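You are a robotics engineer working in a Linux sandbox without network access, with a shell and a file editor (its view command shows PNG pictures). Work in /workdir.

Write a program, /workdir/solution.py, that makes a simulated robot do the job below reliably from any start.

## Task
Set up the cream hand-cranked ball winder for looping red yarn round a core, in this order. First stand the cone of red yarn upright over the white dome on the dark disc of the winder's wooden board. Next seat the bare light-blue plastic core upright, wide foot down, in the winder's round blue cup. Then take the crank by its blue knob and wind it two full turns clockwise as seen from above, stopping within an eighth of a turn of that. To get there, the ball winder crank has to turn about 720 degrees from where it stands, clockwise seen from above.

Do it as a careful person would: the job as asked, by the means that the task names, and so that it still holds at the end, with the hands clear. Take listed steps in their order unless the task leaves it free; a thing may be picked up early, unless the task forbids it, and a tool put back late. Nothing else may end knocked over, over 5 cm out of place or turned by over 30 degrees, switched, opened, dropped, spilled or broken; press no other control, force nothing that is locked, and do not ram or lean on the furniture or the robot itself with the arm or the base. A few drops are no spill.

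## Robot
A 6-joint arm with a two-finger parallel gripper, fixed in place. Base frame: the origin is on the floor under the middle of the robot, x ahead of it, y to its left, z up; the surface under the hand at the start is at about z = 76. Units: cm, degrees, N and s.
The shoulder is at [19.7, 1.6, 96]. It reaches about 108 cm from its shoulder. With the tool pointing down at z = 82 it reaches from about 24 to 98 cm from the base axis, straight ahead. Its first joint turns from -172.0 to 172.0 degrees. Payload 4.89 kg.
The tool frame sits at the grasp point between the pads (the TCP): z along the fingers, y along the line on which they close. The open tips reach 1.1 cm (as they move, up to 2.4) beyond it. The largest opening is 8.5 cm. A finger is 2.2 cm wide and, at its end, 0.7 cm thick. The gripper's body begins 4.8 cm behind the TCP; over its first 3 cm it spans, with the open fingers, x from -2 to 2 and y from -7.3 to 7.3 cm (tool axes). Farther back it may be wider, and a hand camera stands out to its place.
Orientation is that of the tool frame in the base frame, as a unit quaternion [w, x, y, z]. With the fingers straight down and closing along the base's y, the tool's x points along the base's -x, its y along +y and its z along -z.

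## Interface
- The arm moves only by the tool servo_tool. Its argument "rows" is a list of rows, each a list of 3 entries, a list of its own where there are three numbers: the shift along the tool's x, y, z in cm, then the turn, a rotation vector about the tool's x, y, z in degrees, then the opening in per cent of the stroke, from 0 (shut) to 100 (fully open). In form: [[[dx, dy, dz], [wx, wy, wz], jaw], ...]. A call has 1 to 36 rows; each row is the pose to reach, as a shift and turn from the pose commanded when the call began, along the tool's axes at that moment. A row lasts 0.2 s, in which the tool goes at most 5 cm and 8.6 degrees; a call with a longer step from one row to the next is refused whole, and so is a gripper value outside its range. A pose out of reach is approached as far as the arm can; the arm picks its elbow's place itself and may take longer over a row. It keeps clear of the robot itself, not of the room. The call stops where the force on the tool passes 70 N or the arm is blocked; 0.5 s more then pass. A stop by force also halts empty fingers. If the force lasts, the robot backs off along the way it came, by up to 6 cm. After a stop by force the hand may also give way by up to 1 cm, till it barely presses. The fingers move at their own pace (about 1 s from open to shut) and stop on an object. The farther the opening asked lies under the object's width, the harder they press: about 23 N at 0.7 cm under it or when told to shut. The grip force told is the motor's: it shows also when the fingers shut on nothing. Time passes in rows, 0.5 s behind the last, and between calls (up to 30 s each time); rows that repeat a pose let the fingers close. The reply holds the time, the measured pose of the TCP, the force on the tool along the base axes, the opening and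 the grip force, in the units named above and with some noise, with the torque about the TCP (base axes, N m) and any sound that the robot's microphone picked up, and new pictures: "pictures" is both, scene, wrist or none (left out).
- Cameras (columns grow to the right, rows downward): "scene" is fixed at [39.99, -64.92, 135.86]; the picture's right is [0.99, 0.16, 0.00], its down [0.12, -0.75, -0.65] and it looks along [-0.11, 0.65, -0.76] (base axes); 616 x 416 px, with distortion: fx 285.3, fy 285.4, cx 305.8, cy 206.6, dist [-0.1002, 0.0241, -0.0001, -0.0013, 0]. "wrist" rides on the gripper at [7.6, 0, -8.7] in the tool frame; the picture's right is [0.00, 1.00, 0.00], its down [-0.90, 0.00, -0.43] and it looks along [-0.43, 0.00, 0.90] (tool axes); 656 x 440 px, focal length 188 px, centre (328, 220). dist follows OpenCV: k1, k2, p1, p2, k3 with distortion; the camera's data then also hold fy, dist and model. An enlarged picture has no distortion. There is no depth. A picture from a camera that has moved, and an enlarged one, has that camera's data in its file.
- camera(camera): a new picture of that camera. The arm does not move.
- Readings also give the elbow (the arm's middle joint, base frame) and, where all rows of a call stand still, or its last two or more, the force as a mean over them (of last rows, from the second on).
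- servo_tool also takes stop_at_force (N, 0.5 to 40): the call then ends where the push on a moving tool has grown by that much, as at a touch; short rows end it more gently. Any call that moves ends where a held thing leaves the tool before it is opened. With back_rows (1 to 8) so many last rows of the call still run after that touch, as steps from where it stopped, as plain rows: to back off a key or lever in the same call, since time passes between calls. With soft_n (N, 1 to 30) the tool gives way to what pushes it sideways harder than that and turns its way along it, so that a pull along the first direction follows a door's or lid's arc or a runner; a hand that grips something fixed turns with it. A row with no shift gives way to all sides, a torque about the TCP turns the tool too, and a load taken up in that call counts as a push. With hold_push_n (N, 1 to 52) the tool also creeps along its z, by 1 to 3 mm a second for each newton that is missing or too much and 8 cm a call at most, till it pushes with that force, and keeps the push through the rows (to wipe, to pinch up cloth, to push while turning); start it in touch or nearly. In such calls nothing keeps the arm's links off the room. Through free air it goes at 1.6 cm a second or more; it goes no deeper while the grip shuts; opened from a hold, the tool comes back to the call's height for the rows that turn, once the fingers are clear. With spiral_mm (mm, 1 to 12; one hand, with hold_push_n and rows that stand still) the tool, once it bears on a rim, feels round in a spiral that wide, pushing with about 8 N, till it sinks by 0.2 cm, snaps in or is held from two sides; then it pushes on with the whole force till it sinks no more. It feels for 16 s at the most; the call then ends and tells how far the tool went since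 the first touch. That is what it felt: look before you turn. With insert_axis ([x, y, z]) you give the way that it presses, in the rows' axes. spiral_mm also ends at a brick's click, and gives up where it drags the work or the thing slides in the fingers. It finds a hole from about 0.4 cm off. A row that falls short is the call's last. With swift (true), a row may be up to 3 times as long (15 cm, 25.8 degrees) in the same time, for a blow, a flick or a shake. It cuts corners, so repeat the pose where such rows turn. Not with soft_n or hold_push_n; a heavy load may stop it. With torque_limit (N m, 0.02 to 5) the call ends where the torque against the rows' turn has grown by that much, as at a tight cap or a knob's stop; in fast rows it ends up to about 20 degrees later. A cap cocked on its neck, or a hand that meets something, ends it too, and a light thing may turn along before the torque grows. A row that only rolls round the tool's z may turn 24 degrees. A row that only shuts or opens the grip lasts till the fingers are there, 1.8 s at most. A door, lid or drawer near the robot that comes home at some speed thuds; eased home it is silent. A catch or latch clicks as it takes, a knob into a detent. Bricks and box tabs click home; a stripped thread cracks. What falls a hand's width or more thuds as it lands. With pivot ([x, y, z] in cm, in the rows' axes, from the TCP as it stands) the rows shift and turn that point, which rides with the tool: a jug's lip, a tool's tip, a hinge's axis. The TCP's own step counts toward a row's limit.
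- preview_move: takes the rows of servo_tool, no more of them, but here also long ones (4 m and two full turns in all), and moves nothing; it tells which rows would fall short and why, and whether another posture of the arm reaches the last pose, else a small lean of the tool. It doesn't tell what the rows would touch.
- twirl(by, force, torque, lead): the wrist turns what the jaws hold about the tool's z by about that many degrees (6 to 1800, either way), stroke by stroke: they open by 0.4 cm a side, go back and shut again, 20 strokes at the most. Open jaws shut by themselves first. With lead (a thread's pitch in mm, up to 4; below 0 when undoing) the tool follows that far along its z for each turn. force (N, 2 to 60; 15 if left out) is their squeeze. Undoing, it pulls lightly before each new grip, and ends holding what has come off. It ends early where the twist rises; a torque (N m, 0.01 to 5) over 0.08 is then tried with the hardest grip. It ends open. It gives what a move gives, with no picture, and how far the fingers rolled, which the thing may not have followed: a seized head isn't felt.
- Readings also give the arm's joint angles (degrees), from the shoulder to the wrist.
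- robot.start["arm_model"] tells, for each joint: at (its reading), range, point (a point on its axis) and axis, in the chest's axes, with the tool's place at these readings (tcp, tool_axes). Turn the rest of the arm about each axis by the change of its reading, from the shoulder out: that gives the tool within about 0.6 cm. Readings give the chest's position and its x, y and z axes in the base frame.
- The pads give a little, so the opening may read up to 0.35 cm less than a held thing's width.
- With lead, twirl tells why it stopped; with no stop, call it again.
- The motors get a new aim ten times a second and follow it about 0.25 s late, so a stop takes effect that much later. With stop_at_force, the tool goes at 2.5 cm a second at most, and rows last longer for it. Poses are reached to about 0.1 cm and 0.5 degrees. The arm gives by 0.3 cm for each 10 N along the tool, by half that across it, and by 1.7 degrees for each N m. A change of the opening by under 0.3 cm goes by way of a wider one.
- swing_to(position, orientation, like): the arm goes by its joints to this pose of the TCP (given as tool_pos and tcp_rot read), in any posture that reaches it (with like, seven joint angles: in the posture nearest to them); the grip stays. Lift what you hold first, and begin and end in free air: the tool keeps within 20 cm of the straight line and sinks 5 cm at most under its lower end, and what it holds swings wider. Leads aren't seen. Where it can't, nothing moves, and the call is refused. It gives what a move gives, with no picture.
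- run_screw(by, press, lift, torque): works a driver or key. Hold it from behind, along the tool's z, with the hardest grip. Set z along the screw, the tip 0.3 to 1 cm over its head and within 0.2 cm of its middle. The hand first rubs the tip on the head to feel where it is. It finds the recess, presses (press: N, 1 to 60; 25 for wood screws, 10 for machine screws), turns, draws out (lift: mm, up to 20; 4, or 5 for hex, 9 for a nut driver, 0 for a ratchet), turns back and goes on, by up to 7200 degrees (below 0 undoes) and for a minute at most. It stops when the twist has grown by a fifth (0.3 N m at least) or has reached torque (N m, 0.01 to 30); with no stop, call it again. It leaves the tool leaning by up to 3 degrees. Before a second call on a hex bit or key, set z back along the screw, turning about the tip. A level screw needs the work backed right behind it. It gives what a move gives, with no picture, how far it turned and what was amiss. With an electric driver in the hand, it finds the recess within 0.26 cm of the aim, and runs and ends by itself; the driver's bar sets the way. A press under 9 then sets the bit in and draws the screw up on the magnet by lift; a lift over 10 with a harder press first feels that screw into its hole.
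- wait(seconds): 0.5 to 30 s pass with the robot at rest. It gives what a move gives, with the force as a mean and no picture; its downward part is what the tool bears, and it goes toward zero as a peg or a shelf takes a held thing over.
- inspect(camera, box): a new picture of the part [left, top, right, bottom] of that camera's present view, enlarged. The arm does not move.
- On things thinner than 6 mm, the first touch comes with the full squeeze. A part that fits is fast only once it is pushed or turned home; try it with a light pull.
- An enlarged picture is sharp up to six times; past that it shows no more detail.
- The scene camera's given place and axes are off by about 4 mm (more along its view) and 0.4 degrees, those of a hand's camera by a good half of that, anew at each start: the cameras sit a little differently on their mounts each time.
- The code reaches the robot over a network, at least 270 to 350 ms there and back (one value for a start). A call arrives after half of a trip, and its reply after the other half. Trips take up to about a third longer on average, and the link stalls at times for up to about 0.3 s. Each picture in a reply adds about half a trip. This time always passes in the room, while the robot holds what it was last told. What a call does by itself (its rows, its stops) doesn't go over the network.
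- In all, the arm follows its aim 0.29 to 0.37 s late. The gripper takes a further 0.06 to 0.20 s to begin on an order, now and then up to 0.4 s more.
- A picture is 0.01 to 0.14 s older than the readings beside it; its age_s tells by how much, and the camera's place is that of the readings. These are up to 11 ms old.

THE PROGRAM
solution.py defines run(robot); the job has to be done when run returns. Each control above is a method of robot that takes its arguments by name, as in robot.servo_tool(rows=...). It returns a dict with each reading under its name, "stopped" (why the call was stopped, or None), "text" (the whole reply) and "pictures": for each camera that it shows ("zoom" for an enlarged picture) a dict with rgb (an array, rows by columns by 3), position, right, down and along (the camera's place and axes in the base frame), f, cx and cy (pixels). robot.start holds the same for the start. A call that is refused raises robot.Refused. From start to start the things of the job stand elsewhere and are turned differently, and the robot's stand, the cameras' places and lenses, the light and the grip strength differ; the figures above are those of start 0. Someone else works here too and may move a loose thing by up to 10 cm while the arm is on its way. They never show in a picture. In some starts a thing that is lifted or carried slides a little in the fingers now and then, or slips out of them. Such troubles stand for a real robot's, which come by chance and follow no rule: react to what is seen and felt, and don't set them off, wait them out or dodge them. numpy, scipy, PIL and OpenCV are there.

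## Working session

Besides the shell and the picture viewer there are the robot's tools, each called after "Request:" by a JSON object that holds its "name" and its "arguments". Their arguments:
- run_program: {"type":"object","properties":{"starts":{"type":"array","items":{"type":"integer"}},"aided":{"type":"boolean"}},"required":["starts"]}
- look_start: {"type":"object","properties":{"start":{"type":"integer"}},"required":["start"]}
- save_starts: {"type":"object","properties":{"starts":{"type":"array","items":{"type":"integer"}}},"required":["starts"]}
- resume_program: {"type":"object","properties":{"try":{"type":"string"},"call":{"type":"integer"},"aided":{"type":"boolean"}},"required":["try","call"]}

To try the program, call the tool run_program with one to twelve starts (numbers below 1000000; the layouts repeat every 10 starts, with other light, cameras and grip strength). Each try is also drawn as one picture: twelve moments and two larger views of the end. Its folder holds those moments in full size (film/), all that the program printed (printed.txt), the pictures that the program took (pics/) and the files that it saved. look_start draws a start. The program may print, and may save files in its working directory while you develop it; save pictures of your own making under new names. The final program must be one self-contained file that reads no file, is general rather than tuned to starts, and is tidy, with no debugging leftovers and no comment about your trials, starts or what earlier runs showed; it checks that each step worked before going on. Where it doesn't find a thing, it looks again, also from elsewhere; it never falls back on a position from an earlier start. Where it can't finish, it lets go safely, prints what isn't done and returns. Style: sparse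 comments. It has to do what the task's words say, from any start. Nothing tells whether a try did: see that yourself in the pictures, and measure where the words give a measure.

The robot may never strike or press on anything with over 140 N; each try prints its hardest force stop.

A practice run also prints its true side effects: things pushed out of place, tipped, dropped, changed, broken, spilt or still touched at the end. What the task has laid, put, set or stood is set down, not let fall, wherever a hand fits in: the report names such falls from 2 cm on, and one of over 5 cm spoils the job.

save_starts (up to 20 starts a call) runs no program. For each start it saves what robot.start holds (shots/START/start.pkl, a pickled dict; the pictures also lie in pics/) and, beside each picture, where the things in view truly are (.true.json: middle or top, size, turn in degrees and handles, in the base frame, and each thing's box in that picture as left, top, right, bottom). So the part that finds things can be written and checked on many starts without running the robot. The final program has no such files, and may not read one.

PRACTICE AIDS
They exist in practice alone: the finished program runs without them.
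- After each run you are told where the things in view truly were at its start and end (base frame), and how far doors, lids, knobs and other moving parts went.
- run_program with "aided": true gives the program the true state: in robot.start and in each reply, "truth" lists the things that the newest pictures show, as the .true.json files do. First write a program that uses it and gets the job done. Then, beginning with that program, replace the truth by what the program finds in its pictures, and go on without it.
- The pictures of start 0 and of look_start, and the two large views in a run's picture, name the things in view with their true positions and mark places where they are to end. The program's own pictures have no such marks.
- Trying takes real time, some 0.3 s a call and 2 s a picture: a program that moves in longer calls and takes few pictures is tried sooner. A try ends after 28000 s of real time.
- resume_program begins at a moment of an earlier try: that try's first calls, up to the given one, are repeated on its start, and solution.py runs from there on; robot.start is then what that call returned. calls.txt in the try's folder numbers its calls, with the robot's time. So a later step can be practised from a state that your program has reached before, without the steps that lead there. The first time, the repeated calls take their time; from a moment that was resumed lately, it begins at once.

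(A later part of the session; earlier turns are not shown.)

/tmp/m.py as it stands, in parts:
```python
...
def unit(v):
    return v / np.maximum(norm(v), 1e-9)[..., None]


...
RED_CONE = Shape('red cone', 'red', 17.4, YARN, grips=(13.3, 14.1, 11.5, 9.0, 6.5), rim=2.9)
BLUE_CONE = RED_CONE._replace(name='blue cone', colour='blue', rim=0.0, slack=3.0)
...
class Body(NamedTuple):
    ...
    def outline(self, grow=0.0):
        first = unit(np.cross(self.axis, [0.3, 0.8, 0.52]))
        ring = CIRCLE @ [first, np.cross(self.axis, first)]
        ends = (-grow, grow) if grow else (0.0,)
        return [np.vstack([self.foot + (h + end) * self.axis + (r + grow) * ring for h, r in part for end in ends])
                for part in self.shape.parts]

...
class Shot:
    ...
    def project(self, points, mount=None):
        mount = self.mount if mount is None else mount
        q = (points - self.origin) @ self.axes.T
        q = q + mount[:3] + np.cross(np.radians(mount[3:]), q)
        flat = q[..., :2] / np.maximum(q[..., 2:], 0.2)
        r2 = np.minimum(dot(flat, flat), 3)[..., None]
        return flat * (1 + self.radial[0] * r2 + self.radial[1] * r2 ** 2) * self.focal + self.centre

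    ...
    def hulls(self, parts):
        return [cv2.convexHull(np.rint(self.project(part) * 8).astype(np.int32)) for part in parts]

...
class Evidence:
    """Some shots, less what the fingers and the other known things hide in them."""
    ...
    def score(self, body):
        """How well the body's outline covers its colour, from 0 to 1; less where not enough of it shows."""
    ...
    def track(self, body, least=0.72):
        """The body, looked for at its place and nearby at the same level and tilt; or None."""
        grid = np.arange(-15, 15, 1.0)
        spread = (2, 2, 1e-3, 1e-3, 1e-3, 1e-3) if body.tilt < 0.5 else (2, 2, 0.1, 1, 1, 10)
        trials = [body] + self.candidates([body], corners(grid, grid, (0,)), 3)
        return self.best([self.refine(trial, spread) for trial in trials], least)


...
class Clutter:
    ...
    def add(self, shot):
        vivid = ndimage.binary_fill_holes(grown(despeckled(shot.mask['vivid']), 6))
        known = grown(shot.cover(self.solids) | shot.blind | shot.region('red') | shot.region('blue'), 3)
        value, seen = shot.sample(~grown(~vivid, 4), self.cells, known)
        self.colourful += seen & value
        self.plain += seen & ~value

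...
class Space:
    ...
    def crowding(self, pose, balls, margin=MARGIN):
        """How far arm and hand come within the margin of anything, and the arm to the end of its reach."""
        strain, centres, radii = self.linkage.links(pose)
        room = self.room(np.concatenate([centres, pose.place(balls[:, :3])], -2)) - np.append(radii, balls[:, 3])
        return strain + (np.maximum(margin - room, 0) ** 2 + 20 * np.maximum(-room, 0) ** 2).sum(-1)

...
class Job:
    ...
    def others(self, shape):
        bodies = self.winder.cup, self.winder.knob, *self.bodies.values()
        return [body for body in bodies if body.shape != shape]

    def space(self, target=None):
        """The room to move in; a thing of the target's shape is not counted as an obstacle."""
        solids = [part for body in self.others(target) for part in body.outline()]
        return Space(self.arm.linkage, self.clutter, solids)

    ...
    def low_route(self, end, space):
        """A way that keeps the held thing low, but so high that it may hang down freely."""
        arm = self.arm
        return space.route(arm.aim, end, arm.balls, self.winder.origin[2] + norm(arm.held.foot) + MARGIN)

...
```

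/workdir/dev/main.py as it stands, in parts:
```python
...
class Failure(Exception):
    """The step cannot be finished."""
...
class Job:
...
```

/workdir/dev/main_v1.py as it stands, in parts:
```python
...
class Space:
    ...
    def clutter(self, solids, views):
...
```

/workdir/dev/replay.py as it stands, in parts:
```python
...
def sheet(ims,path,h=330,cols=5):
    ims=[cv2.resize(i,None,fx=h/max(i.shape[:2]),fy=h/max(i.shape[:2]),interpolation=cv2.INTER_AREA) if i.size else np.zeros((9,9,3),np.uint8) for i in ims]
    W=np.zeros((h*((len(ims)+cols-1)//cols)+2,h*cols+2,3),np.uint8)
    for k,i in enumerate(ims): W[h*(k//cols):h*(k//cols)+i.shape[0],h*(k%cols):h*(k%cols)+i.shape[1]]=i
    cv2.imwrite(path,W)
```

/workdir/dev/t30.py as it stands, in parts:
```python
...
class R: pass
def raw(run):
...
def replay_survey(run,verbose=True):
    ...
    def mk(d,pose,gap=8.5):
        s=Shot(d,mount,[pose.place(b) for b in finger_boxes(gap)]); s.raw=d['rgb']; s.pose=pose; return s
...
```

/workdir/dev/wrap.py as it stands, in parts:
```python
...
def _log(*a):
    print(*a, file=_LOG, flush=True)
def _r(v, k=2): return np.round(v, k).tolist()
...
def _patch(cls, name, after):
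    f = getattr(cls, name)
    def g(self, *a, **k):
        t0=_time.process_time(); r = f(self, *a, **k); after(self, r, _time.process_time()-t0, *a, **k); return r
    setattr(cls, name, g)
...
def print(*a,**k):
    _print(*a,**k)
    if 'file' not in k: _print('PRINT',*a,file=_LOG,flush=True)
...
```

View /tmp/a.png

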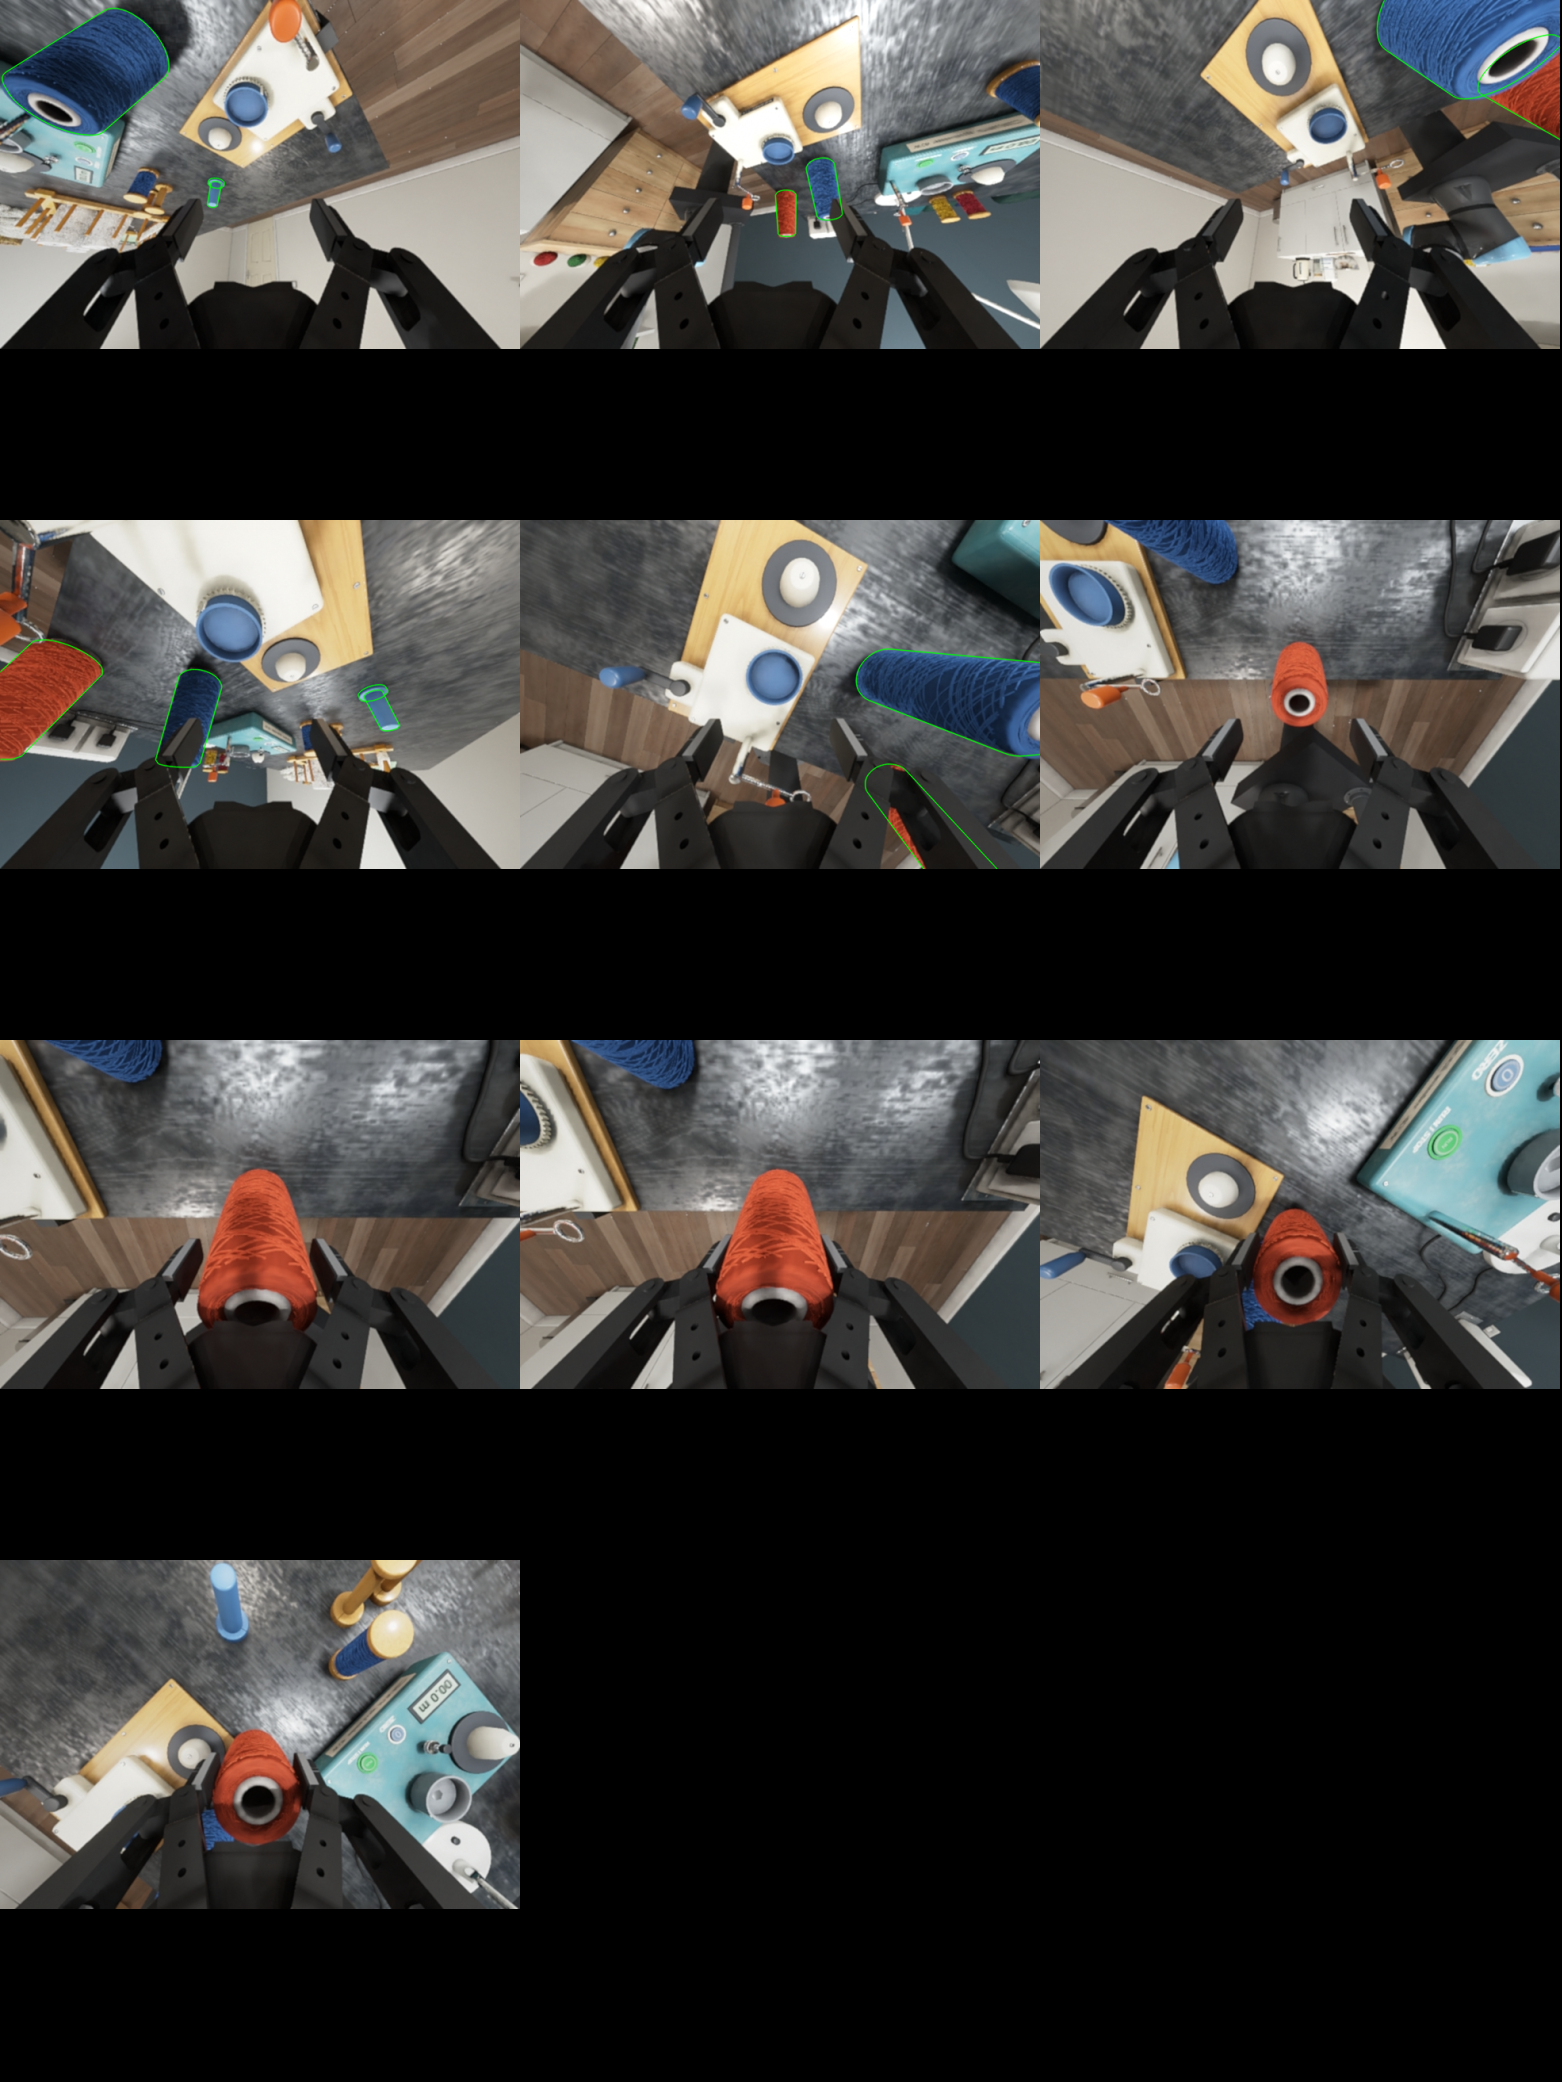

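```bash
cd /workdir; cat > dev/t31.py <<'EOF'
import sys; sys.path.insert(0,'dev')
from t30 import *
from t13 import show
j,res=replay_survey('021_start119')
print('blue',j.bodies[BLUE_CONE].foot, 'winder',j.winder)
A={f.split('/')[-1][:-4]:(d,p) for f,d,p in j.all}
for name in ('027_wrist','032_wrist'):
    d,p=A[name]; s=j.mk(d,p); j.clutter.add(s)
    for other in list(j.bodies.values()):
        ev=Evidence([s],j.others(other.shape)); sc=ev.score(other)
        t=ev.track(other,0.88) if sc<0.3 else None
        print(name,other.shape.name,round(sc,2),t and t.foot.round(1), t and round(ev.score(t),2))
        if t and other.shape!=RED_CONE: j.bodies[other.shape]=t
for name in ('027_wrist','032_wrist','036_wrist','041_wrist','045_wrist'):
    p=A[name][1]; print(name,p.p.round(1),p.z.round(2),p.R[:,0].round(2))
EOF
python dev/t31.py
```

```text
blue cone (array([ 53.1, -34.5,  84.7]), np.float64(0.0)) True
red cone (array([ 31.6, -31.7,  84.7]), np.float64(0.0)) True
core (array([ 93.2, -32.7,  80.8]), np.float64(0.0)) True
blue [ 53.13501998 -34.52816876  76.00894743] winder Winder(origin=array([ 59.63320434, -18.4639336 ,  76.00891214]), yaw=np.float64(314.8703721048634), crank=np.float64(44.882563797718596))
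027_wrist blue cone 0.56 None None
027_wrist red cone 0.92 None None
027_wrist core 0.0 None None
032_wrist blue cone 0.0 None None
032_wrist red cone 0.88 None None
032_wrist core 0.0 None None
027_wrist [ 31.6 -31.7  98.4] [-0. -0. -1.] [ 0.71 -0.7   0.  ]
032_wrist [ 31.4 -31.6  89.4] [ 0. -0. -1.] [ 0.71 -0.7   0.  ]
036_wrist [ 31.3 -31.6  91.8] [-0. -0. -1.] [ 0.71 -0.7   0.  ]
041_wrist [ 65.5 -36.9  91.8] [ 0.02 -0.   -1.  ] [ 0.97 -0.26  0.02]
045_wrist [ 71.  -36.1  94.4] [ 0.38 -0.05 -0.92] [0.93 0.02 0.38]
```

```bash
cd /workdir; cat >> dev/t31.py <<'EOF'
ims=[]
b0=Body(BLUE_CONE,np.array([53.0,-34.6,76])); b1=Body(BLUE_CONE,np.array([54.7,-28.4,76]))
for name in ('023_wrist','027_wrist','032_wrist','036_wrist','041_wrist','057_wrist'):
    d,p=A[name]; s=j.mk(d,p); im=s.raw[:,:,::-1].copy()
    for b,c in ((b0,(0,255,0)),(b1,(0,255,255))):
        for h in s.hulls(b.outline()): cv2.polylines(im,[h],True,c,1,cv2.LINE_AA,3)
    ims.append(im)
cv2.imwrite('/tmp/a.png',np.vstack([np.hstack(ims[i:i+2]) for i in (0,2,4)]))
F=[cv2.imread(f) for f in sorted(glob.glob('runs/021_start119/film/*.png'))[2:6]]
print(F[0].shape)
cv2.imwrite('/tmp/b.png',np.vstack([np.hstack(F[i:i+2]) for i in (0,2)]))
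EOF
python dev/t31.py | tail -1
```

```text
(400, 640, 3)
```

View /tmp/a.png

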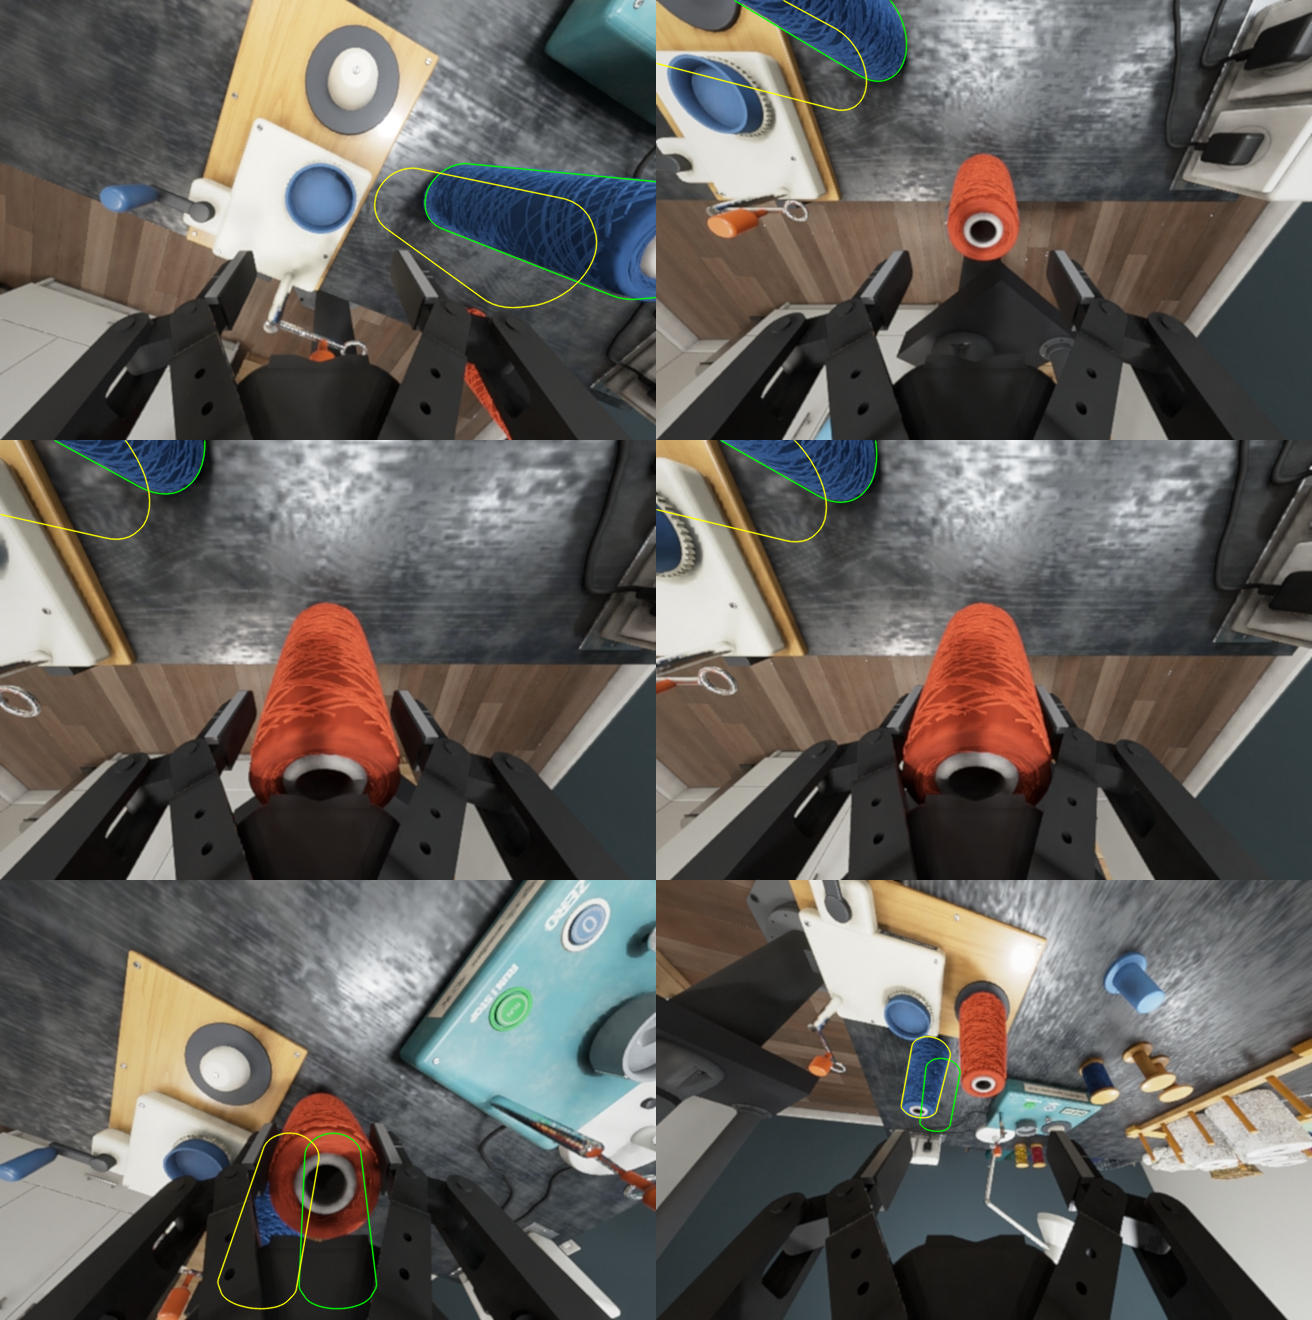

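View /tmp/b.png

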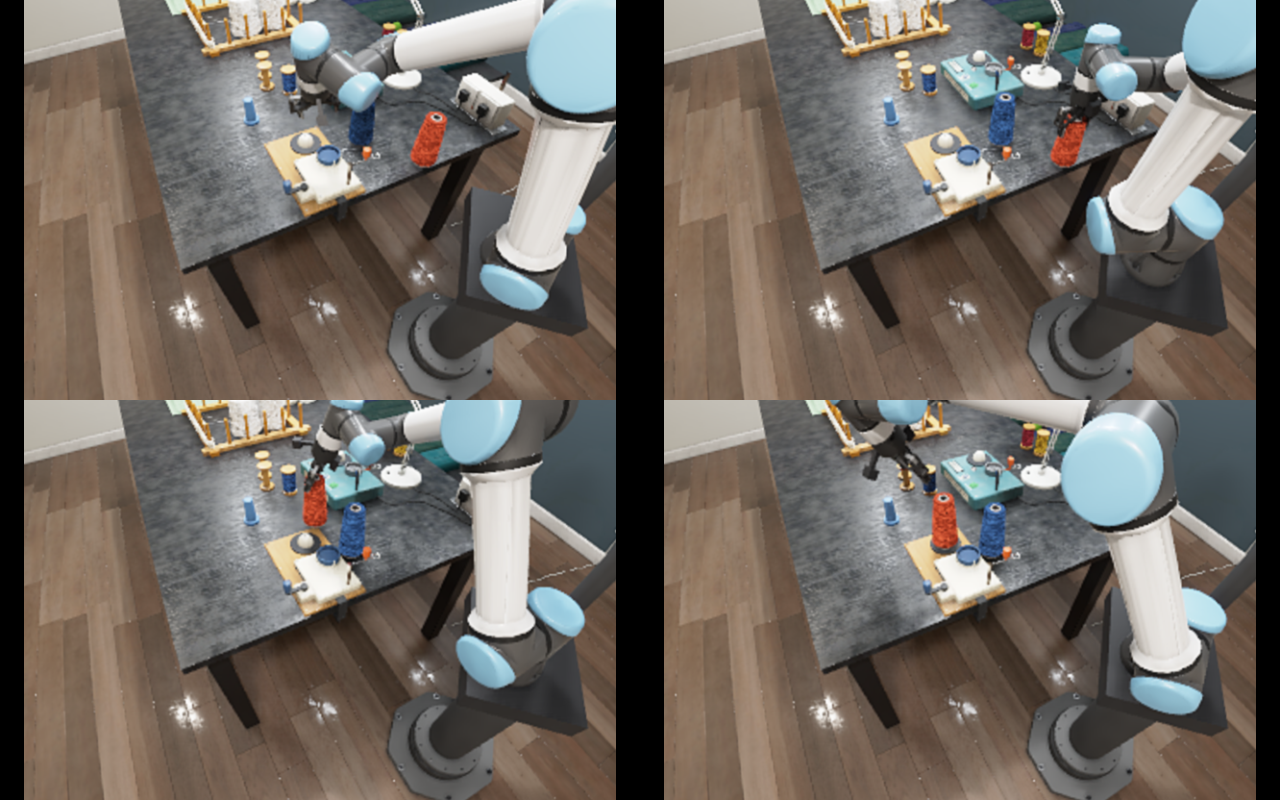

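```bash
cd /workdir; cat > dev/extra.py <<'EOF'

_patch(Job,'space',lambda s,r,dt,*a:_log('   bodies',[(b.shape.name,_r(b.centre,1),round(b.tilt)) for b in s.bodies.values()]))
_patch(Space,'route',lambda s,r,dt,st,*a:_log('  full',_r(r.p,0)))
def _stop(s,*a,**k): raise Failure('test ends')
Job.release=_stop
Job.let_go=lambda s:None
EOF
cat dev/main.py dev/wrap.py dev/extra.py > solution.py
```

```text
(no output)
```

Request:
{"name": "run_program", "arguments": {"starts": [119], "aided": true}}

```text
start 119: the program ran to its end; ended at 115 s after 39 calls; force stops 0; side effects: feed cone is still touched; picture: runs/022_start119/film.png
truly, at the start (base frame, cm): small yarn cone middle [31.3, -31.9, 84.7], turned -145.0 degrees; ball winder cone seat top [69.6, -25.8, 77.8], turned 135.0 degrees; ball winder core middle [92.8, -32.5, 80.7], turned -120.0 degrees; ball winder chuck top [59.5, -18.5, 81.4], turned 135.0 degrees; ball winder crank middle [65.1, -2.8, 82.3], turned to 0.0 degrees (shut 0.0, open 360.0); ball winder guide arm middle [49.5, -12.7, 86.8], turned to 0.0 degrees (shut 0.0, open 75.0); small yarn cone middle [53.0, -34.6, 84.7], turned 135.0 degrees; ball winder chuck middle [59.5, -18.5, 81.1], turned to 0.0 degrees (shut 0.0, open 360.0); spool winder guide arm middle [58.0, -55.9, 89.0], turned to 0.0 degrees (shut 0.0, open 75.0)
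truly, at the end (base frame, cm): small yarn cone middle [69.6, -25.8, 86.5], turned -101.0 degrees; ball winder cone seat top [69.6, -25.8, 77.8], turned 135.0 degrees; ball winder core middle [92.8, -32.5, 80.7], turned -120.0 degrees; ball winder chuck top [59.5, -18.5, 81.4], turned 135.0 degrees; ball winder crank middle [65.1, -2.8, 82.3], turned to 0.0 degrees (shut 0.0, open 360.0); ball winder chuck middle [59.5, -18.5, 81.1], turned to 0.0 degrees (shut 0.0, open 360.0); small yarn cone middle [53.0, -34.6, 84.7], turned 135.0 degrees; ball winder guide arm middle [49.5, -12.7, 86.8], turned to 0.0 degrees (shut 0.0, open 75.0); spool winder run key middle [68.6, -54.4, 82.4], slid to -0.0 (shut 0.0, open 0.2); spool winder guide arm middle [58.0, -55.9, 89.0], turned to 0.0 degrees (shut 0.0, open 75.0); full spool middle [86.3, -53.7, 81.1], turned 135.0 degrees; empty spool middle [96.2, -53.7, 81.1], turned 135.0 degrees; spool winder chuck middle [63.6, -65.1, 83.5], turned to -0.0 degrees (shut 0.0, open 360.0); spool winder middle [68.6, -64.3, 80.8], turned 135.0 degrees
truly, parts that move: ball winder crank turns from 0 (shut) to 360 (open) degrees: 0 at the start, 0 to 0 on the way, 0 at the end; ball winder guide arm turns from 0 (shut) to 75 (open) degrees: 0 at the start, 0 to 0 on the way, 0 at the end; ball winder chuck turns from 0 (shut) to 360 (open) degrees: 0 at the start, 0 to 0 on the way, 0 at the end; spool winder guide arm turns from 0 (shut) to 75 (open) degrees: 0 at the start, 0 to 0 on the way, 0 at the end; spool winder run key slides from 0 (shut) to 2 (open) mm: -0 at the start, -0 to -0 on the way, -0 at the end; counter zero key slides from 0 (shut) to 2 (open) mm: -0 at the start, -0 to -0 on the way, -0 at the end; spool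 winder chuck turns from 0 (shut) to 360 (open) degrees: -0 at the start, -0 to -0 on the way, -0 at the end
Stopped: test ends. Not done: stand the red cone over the dome; seat the core in the cup; wind the crank two turns.
```

```bash
cd /workdir; cp dev/main.py solution.py; cut -c1-420 runs/022_start119/log.txt | grep -v '^  route' | head -70
```

```text
   bodies []
  full [[45.0, -19.0, 103.0], [46.0, -18.0, 102.0], [47.0, -18.0, 102.0], [49.0, -18.0, 102.0], [51.0, -18.0, 102.0], [52.0, -17.0, 102.0], [54.0, -17.0, 102.0], [56.0, -17.0, 102.0]]
look_at [65.0, -17.0, 81.0] from [56.0, -17.0, 102.0] az=180 lean=30 shot 1 call 2 cpu 0.4
   bodies []
  full [[57.0, -16.0, 102.0], [58.0, -16.0, 102.0], [60.0, -16.0, 102.0], [61.0, -16.0, 102.0], [62.0, -16.0, 102.0], [63.0, -15.0, 102.0], [65.0, -15.0, 102.0], [66.0, -15.0, 102.0], [67.0, -15.0, 102.0], [68.0, -14.0, 102.0], [70.0, -14.0, 102.0], [71.0, -14.0, 102.0], [72.0, -14.0, 102.0], [73.0, -14.0, 102.0]]
look_at [65.0, -17.0, 81.0] from [73.0, -13.0, 102.0] az=20 lean=30 shot 3 call 5 cpu 0.5
   bodies []
  full [[73.0, -14.0, 102.0], [73.0, -15.0, 102.0], [72.0, -16.0, 102.0], [72.0, -16.0, 102.0], [72.0, -17.0, 102.0], [71.0, -18.0, 102.0], [71.0, -18.0, 102.0], [70.0, -19.0, 102.0], [70.0, -20.0, 102.0], [70.0, -20.0, 102.0], [69.0, -21.0, 102.0], [69.0, -22.0, 102.0], [68.0, -22.0, 102.0], [68.0, -23.0, 102.0], [68.0, -24.0, 102.0], [67.0, -24.0, 102.0], [67.0, -25.0, 102.0], [67.0, -26.0, 102.0]]
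look_at [65.0, -17.0, 81.0] from [67.0, -26.0, 102.0] az=-80 lean=30 shot 5 call 9 cpu 0.4
locate blue cone [1, 3, 5] blue cone c=[52.8, -34.7, 84.7] tilt=0.0 ERR=[-0.23, -0.08, -0.0] truetilt=0 True [0.93] [0.93, 0.93, 0.9, 0.82] cpu 1.1
locate red cone [1, 3, 5] red cone c=[30.8, -31.9, 84.7] tilt=0.0 ERR=[-0.46, 0.05, -0.0] truetilt=0 True [0.79] [0.99, 0.99, 0.98, 0.98] cpu 0.6
   bodies [('blue cone', [52.8, -34.7, 84.7], 0), ('red cone', [30.8, -31.9, 84.7], 0)]
  full [[66.0, -25.0, 100.0], [66.0, -25.0, 99.0], [66.0, -24.0, 98.0], [66.0, -24.0, 98.0], [65.0, -23.0, 98.0], [65.0, -23.0, 98.0], [65.0, -22.0, 98.0], [64.0, -22.0, 98.0], [64.0, -21.0, 98.0], [64.0, -21.0, 98.0], [63.0, -20.0, 98.0], [63.0, -20.0, 98.0], [63.0, -19.0, 97.0], [63.0, -19.0, 96.0], [63.0, -19.0, 94.0]]
look_at [63.0, -20.0, 82.0] from [63.0, -19.0, 94.0] az=100 lean=30 shot 7 call 13 cpu 0.3
   bodies [('blue cone', [52.8, -34.7, 84.7], 0), ('red cone', [30.8, -31.9, 84.7], 0)]
  full [[62.0, -19.0, 96.0], [62.0, -19.0, 98.0], [61.0, -18.0, 98.0], [60.0, -18.0, 98.0], [60.0, -18.0, 98.0], [59.0, -18.0, 98.0], [58.0, -18.0, 98.0], [58.0, -18.0, 98.0], [57.0, -18.0, 96.0], [57.0, -18.0, 94.0], [57.0, -18.0, 92.0]]
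look_at [63.0, -20.0, 82.0] from [57.0, -18.0, 92.0] az=-20 lean=10 shot 9 call 17 cpu 0.3
winder True cup [0.14, 0.05, -0.01] seat [0.06, 0.07, -0.01] knob [0.2, 0.09, -0.11] mount [-0.31, 0.04, -0.38, 0.13, 0.1, -0.3] scores [0.97, 0.92] cpu 4.6
locate blue cone [1, 3, 5, 7, 9] blue cone c=[53.1, -34.5, 84.7] tilt=0.0 ERR=[0.07, 0.09, -0.01] truetilt=0 True [0.96] [0.96, 0.96, 0.95, 0.87] cpu 1.3
locate red cone [1, 3, 5, 7, 9] red cone c=[31.5, -31.6, 84.7] tilt=0.0 ERR=[0.21, 0.29, -0.01] truetilt=0 True [0.97] [0.98, 0.98, 0.98, 0.98] cpu 1.1
locate core [1, 3, 5, 7, 9] core c=[93.1, -32.7, 80.7] tilt=0.0 ERR=[0.32, -0.24, 0.04] truetilt=0 True [0.92] [0.94, 0.93, 0.8, 0.78] cpu 1.1
locate red cone [1, 3, 5, 7, 9] red cone c=[31.5, -31.6, 84.7] tilt=0.0 ERR=[0.21, 0.29, -0.01] truetilt=0 True [0.97] [0.98, 0.98, 0.98, 0.98] cpu 1.0
   bodies [('blue cone', [53.1, -34.5, 84.7], 0), ('core', [93.1, -32.7, 80.7], 0), ('red cone', [31.5, -31.6, 84.7], 0)]
hold [31.5, -31.6, 89.3] az=-45 lean=0 cpu 0.1
   bodies [('blue cone', [53.1, -34.5, 84.7], 0), ('core', [93.1, -32.7, 80.7], 0), ('red cone', [31.5, -31.6, 84.7], 0)]
  full [[57.0, -18.0, 94.0], [55.0, -19.0, 96.0], [53.0, -20.0, 97.0], [52.0, -21.0, 98.0], [50.0, -22.0, 98.0], [48.0, -23.0, 98.0], [46.0, -24.0, 98.0], [44.0, -25.0, 98.0], [42.0, -26.0, 98.0], [40.0, -27.0, 98.0], [38.0, -28.0, 98.0], [36.0, -29.0, 98.0], [34.0, -31.0, 98.0], [32.0, -32.0, 98.0]]
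recheck call 20 red cone c=[31.3, -31.7, 84.7] tilt=0.0 ERR=[-0.04, 0.23, -0.01] truetilt=0 [0.98, 0.98, 0.98] cpu 0.4
recheck call 24 red cone c=[31.4, -31.8, 84.7] tilt=0.0 ERR=[0.12, 0.07, -0.01] truetilt=0 [0.91, 0.91, 0.89, 0.74] cpu 0.3
picked call 25 gap 6.96 40.7 held [0.26, -0.0, 13.41] [-0.002, 0.0, -1.0]
load call 28 [0.09, -0.16, 13.4] [0.02, 0.009, -1.0] red cone c=[31.5, -31.8, 87.0] tilt=1.5 ERR=[0.16, -0.06, 0.01] truetilt=0 [0.91, 0.91, 0.89, 0.74] gap 6.96
   bodies [('blue cone', [53.1, -34.5, 84.7], 0), ('core', [93.1, -32.7, 80.7], 0)]
setting [69.3, -25.7, 91.2] az=-15 lean=1
  full [[33.0, -33.0, 92.0], [35.0, -35.0, 92.0], [36.0, -36.0, 92.0], [38.0, -38.0, 92.0], [40.0, -40.0, 92.0], [42.0, -41.0, 92.0], [43.0, -43.0, 92.0], [45.0, -44.0, 92.0], [47.0, -46.0, 92.0], [49.0, -47.0, 92.0], [51.0, -47.0, 92.0], [53.0, -46.0, 92.0], [56.0, -46.0, 92.0], [57.0, -44.0, 92.0], [59.0, -43.0, 92.0], [60.0, -41.0, 92.0], [62.0, -41.0, 92.0], [63.0, -38.0, 92.0], [65.0, -36.0, 92.0], [66.0, -35.0,
  full [[32.0, -34.0, 92.0], [33.0, -36.0, 92.0], [34.0, -38.0, 92.0], [35.0, -40.0, 92.0], [37.0, -42.0, 92.0], [38.0, -44.0, 92.0], [40.0, -45.0, 92.0], [42.0, -45.0, 92.0], [44.0, -46.0, 92.0], [46.0, -46.0, 92.0], [49.0, -47.0, 92.0], [51.0, -47.0, 92.0], [53.0, -47.0, 92.0], [55.0, -47.0, 92.0], [57.0, -45.0, 92.0], [59.0, -44.0, 92.0], [60.0, -42.0, 92.0], [62.0, -40.0, 92.0], [64.0, -39.0, 92.0], [65.0, -37.0,
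load call 32 [-1.04, 1.56, 15.28] [0.056, -0.124, -0.991] red cone c=[64.6, -37.3, 85.3] tilt=8.0 ERR=[0.01, 0.13, 0.18] truetilt=8 [0.91, 0.91, 0.89, 0.74] gap 6.39
setting [69.7, -26.1, 93.2] az=-15 lean=8
  full [[65.0, -36.0, 94.0], [66.0, -35.0, 94.0], [67.0, -33.0, 96.0], [67.0, -32.0, 98.0], [68.0, -30.0, 98.0], [69.0, -28.0, 98.0], [70.0, -26.0, 98.0]]
  full [[65.0, -37.0, 94.0], [66.0, -36.0, 94.0]]
load call 35 [-1.03, 1.14, 15.33] [0.064, -0.087, -0.994] red cone c=[66.3, -35.4, 87.2] tilt=2.3 ERR=[0.07, 0.08, 0.36] truetilt=2 [0.91, 0.91, 0.89, 0.74] gap 6.29
setting [69.7, -25.9, 93.2] az=-0 lean=6
  full [[67.0, -35.0, 96.0], [67.0, -34.0, 97.0], [68.0, -32.0, 98.0], [68.0, -30.0, 98.0], [69.0, -28.0, 98.0], [70.0, -26.0, 98.0]]
   call 39 t 115.0 stopped in row 13: the force on the tool changed by as much as was asked; the commanded pose now lies on the row's line, as far along as the tool got [] [69.69, -25.94, 93.57] [0.9, -0.1, 0.0] gap 6.29
PRINT Stopped: test ends. Not done: stand the red cone over the dome; seat the core in the cup; wind the crank two turns.
```

```bash
cd /workdir; for d in $(ls -d runs/0[012]*_start*9 | tail -14); do if [ -f $d/log.txt ]; then echo "== $d"; grep -E '^(load|picked|  route|PRINT)' $d/log.txt | grep -A7 -m1 picked | cut -c1-200; fi; done
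```

```text
== runs/011_start29
picked call 23 gap 6.48 37.6 held [0.35, 0.0, 14.19] [-0.0, 0.0, -1.0]
load call 26 [0.31, -0.0, 13.9] [0.002, -0.0, -1.0] red cone c=[31.1, -31.9, 87.4] tilt=0.2 ERR=[0.03, -0.08, 0.29] truetilt=1 [0.98, 0.98, 0.76, 0.73] gap 6.48
  route [31.0, -32.0, 93.0] [[31.0, -32.0, 99.0], [56.0, -21.0, 99.0], [65.0, -34.0, 99.0], [65.0, -34.0, 97.0]] cpu 0.3
PRINT Trying again: the red cone slipped out.
  route [41.0, -28.0, 100.0] [[41.0, -28.0, 100.0], [41.0, -27.0, 100.0], [40.0, -19.0, 101.0], [40.0, -19.0, 101.0]] cpu 0.1
  route [40.0, -19.0, 101.0] [[40.0, -19.0, 101.0], [40.0, -20.0, 102.0], [38.0, -32.0, 108.0], [38.0, -32.0, 108.0]] cpu 0.1
  route [38.0, -32.0, 108.0] [[38.0, -32.0, 108.0], [38.0, -31.0, 103.0], [37.0, -29.0, 99.0], [37.0, -29.0, 99.0]] cpu 0.1
picked call 42 gap 6.52 37.5 held [0.15, 0.0, 13.98] [0.0, -0.0, -1.0]
== runs/014_start39
picked call 23 gap 7.21 29.2 held [0.04, -0.0, 13.27] [0.004, -0.0, -1.0]
load call 26 [-0.05, 0.0, 13.65] [0.032, -0.0, -0.999] red cone c=[31.4, -31.8, 86.7] tilt=1.7 ERR=[-0.03, 0.02, -0.35] truetilt=0 [0.92, 0.92, 0.73, 0.39] gap 7.21
  route [31.0, -32.0, 92.0] [[31.0, -32.0, 98.0], [56.0, -21.0, 98.0], [66.0, -34.0, 98.0], [66.0, -34.0, 97.0]] cpu 0.2
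PRINT Trying again: the red cone slipped out.
  route [65.0, -32.0, 100.0] [[65.0, -32.0, 100.0], [64.0, -32.0, 100.0], [58.0, -27.0, 101.0], [58.0, -27.0, 101.0]] cpu 0.1
  route [58.0, -27.0, 101.0] [[58.0, -27.0, 101.0], [59.0, -31.0, 103.0], [61.0, -40.0, 106.0], [61.0, -40.0, 106.0]] cpu 0.1
  route [61.0, -40.0, 106.0] [[61.0, -40.0, 106.0], [61.0, -41.0, 106.0], [63.0, -41.0, 102.0], [63.0, -41.0, 102.0]] cpu 0.1
  route [63.0, -41.0, 102.0] [[63.0, -41.0, 102.0], [63.0, -41.0, 102.0], [66.0, -40.0, 99.0], [66.0, -40.0, 89.0]] cpu 0.1
== runs/015_start39
picked call 23 gap 7.21 29.8 held [0.17, -0.0, 13.33] [-0.003, -0.0, -1.0]
load call 26 [0.07, 0.0, 13.31] [0.019, 0.0, -1.0] red cone c=[31.6, -31.9, 87.0] tilt=1.2 ERR=[0.07, 0.08, -0.06] truetilt=0 [0.93, 0.93, 0.74, 0.7] gap 7.21
  route [31.0, -32.0, 92.0] [[31.0, -32.0, 98.0], [56.0, -21.0, 98.0], [65.0, -34.0, 98.0], [65.0, -34.0, 96.0]] cpu 0.2
PRINT Trying again: the red cone slipped out.
  route [62.0, -29.0, 100.0] [[62.0, -29.0, 100.0], [61.0, -25.0, 101.0], [60.0, -20.0, 101.0], [60.0, -20.0, 101.0]] cpu 0.1
  route [60.0, -20.0, 101.0] [[60.0, -20.0, 101.0], [61.0, -22.0, 101.0], [63.0, -38.0, 101.0], [63.0, -38.0, 101.0]] cpu 0.2
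  route [63.0, -38.0, 101.0] [[63.0, -38.0, 101.0], [63.0, -38.0, 101.0], [64.0, -34.0, 103.0], [64.0, -34.0, 103.0]] cpu 0.1
  route [64.0, -34.0, 103.0] [[64.0, -34.0, 103.0], [63.0, -35.0, 103.0], [61.0, -43.0, 98.0], [61.0, -42.0, 88.0]] cpu 0.2
== runs/017_start29
picked call 26 gap 6.97 36.1 held [0.24, -0.0, 13.4] [0.003, 0.0, -1.0]
load call 29 [0.2, -0.0, 13.35] [0.014, 0.0, -1.0] red cone c=[31.4, -31.9, 87.2] tilt=0.6 ERR=[0.05, -0.04, 0.13] truetilt=0 [0.91, 0.91, 0.74, 0.73] gap 6.97
  route [31.0, -32.0, 92.0] [[33.0, -34.0, 92.0], [44.0, -43.0, 92.0], [56.0, -46.0, 92.0], [65.0, -37.0, 92.0], [70.0, -26.0, 96.0]] top 96.8 cpu 0.2
  route [31.0, -32.0, 92.0] [[35.0, -38.0, 92.0], [41.0, -44.0, 92.0], [51.0, -45.0, 92.0], [59.0, -44.0, 92.0], [66.0, -37.0, 92.0]] top 91.9 cpu 0.1
PRINT Trying again: the red cone slipped out.
  route [35.0, -38.0, 100.0] [[35.0, -37.0, 100.0], [35.0, -35.0, 100.0], [35.0, -34.0, 100.0], [36.0, -32.0, 100.0], [36.0, -31.0, 100.0], [36.0, -29.0, 101.0]] top 101.3 cpu 0.1
  route [36.0, -29.0, 101.0] [[37.0, -30.0, 101.0], [37.0, -33.0, 101.0], [38.0, -35.0, 101.0], [38.0, -37.0, 101.0], [39.0, -38.0, 103.0], [39.0, -40.0, 106.0]] top 106.0 cpu 0.1
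  route [39.0, -40.0, 106.0] [[38.0, -39.0, 102.0], [37.0, -38.0, 99.0], [35.0, -36.0, 98.0], [32.0, -34.0, 98.0]] top 104.4 cpu 0.1
== runs/022_start119
picked call 25 gap 6.96 40.7 held [0.26, -0.0, 13.41] [-0.002, 0.0, -1.0]
load call 28 [0.09, -0.16, 13.4] [0.02, 0.009, -1.0] red cone c=[31.5, -31.8, 87.0] tilt=1.5 ERR=[0.16, -0.06, 0.01] truetilt=0 [0.91, 0.91, 0.89, 0.74] gap 6.96
  route [31.0, -32.0, 92.0] [[33.0, -33.0, 92.0], [43.0, -43.0, 92.0], [56.0, -46.0, 92.0], [65.0, -36.0, 92.0], [69.0, -26.0, 96.0]] top 96.7 cpu 0.2
  route [31.0, -32.0, 92.0] [[37.0, -42.0, 92.0], [46.0, -46.0, 92.0], [57.0, -45.0, 92.0], [65.0, -37.0, 92.0]] top 91.9 cpu 0.2
load call 32 [-1.04, 1.56, 15.28] [0.056, -0.124, -0.991] red cone c=[64.6, -37.3, 85.3] tilt=8.0 ERR=[0.01, 0.13, 0.18] truetilt=8 [0.91, 0.91, 0.89, 0.74] gap 6.39
  route [65.0, -37.0, 92.0] [[65.0, -36.0, 94.0], [66.0, -35.0, 94.0], [67.0, -33.0, 96.0], [67.0, -32.0, 98.0], [68.0, -30.0, 98.0], [69.0, -28.0, 98.0], [70.0, -26.0, 98.0]] top 97.9 cpu 0.2
  route [65.0, -37.0, 92.0] [[65.0, -37.0, 94.0], [66.0, -36.0, 94.0]] top 93.9 cpu 0.2
load call 35 [-1.03, 1.14, 15.33] [0.064, -0.087, -0.994] red cone c=[66.3, -35.4, 87.2] tilt=2.3 ERR=[0.07, 0.08, 0.36] truetilt=2 [0.91, 0.91, 0.89, 0.74] gap 6.29
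```

```bash
cd /workdir; cat > dev/t32.py <<'EOF'
import sys; sys.path.insert(0,'dev')
from t30 import *
from t13 import show
j,res=replay_survey('021_start119')
A={f.split('/')[-1][:-4]:(d,p) for f,d,p in j.all}
for name in ('027_wrist','032_wrist'):
    d,p=A[name]; s=j.mk(d,p); j.clutter.add(s)
j.bodies.pop(RED_CONE)
start=A['036_wrist'][1]; end=A['041_wrist'][1]
j.arm.aim=start; j.arm.reading=dict(j.arm.reading,finger_gap=6.96); j.arm.held=Body(RED_CONE,np.array([0.09,-0.16,13.4]),unit(np.array([.02,.009,-1])))
sp=j.space(); way=j.low_route(end,sp)
print(way.p.round(1)); print(sp.crowding(way,j.arm.balls).round(1))
h=(sp.distance==0).sum(-1); im=cv2.applyColorMap(np.clip(h*14,0,255).astype(np.uint8),cv2.COLORMAP_JET); im=cv2.resize(im,None,fx=8,fy=8,interpolation=0)
P=lambda q:np.rint(((q-sp.corner)[...,1::-1]+.5)*8).astype(np.int32)
for p in way.p: cv2.circle(im,tuple(P(p).tolist()),int(4.3*8),(255,255,255))
ims=[im[250:850,50:750]]
for name in ('002_wrist','007_wrist','018_wrist','027_wrist','057_wrist'):
    d,p=A[name]; s=j.mk(d,p); im=s.raw[:,:,::-1].copy()
    for z,c in ((78.5,(0,255,0)),(89,(0,255,255))):
        q=way.p*(1,1,0)+(0,0,z); cv2.polylines(im,[np.rint(s.project(q)).astype(np.int32)],False,c,1,cv2.LINE_AA)
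    ims.append(im)
sheet(ims,'/tmp/a.png',h=640,cols=2)
EOF
python dev/t32.py
```

```text
blue cone (array([ 53.1, -34.5,  84.7]), np.float64(0.0)) True
red cone (array([ 31.6, -31.7,  84.7]), np.float64(0.0)) True
core (array([ 93.2, -32.7,  80.8]), np.float64(0.0)) True
[[ 32.4 -33.7  91.8]
 [ 33.5 -35.8  91.8]
 [ 34.5 -37.9  91.8]
 [ 35.6 -40.   91.8]
 [ 36.7 -42.1  91.8]
 [ 37.7 -44.2  91.8]
 [ 39.7 -45.   91.8]
 [ 42.  -45.4  91.8]
 [ 44.3 -45.7  91.8]
 [ 46.6 -46.1  91.8]
 [ 48.9 -46.4  91.8]
 [ 51.2 -46.8  91.8]
 [ 53.5 -47.2  91.8]
 [ 55.6 -46.9  91.8]
 [ 57.3 -45.2  91.8]
 [ 58.9 -43.5  91.8]
 [ 60.5 -41.9  91.8]
 [ 62.2 -40.2  91.8]
 [ 63.8 -38.5  91.8]
 [ 65.5 -36.9  91.8]]
[0.  0.  0.  0.  0.  0.  0.  0.  0.  0.  0.  0.  0.  0.  0.  0.4 1.7 0.4
 0.  0. ]
```

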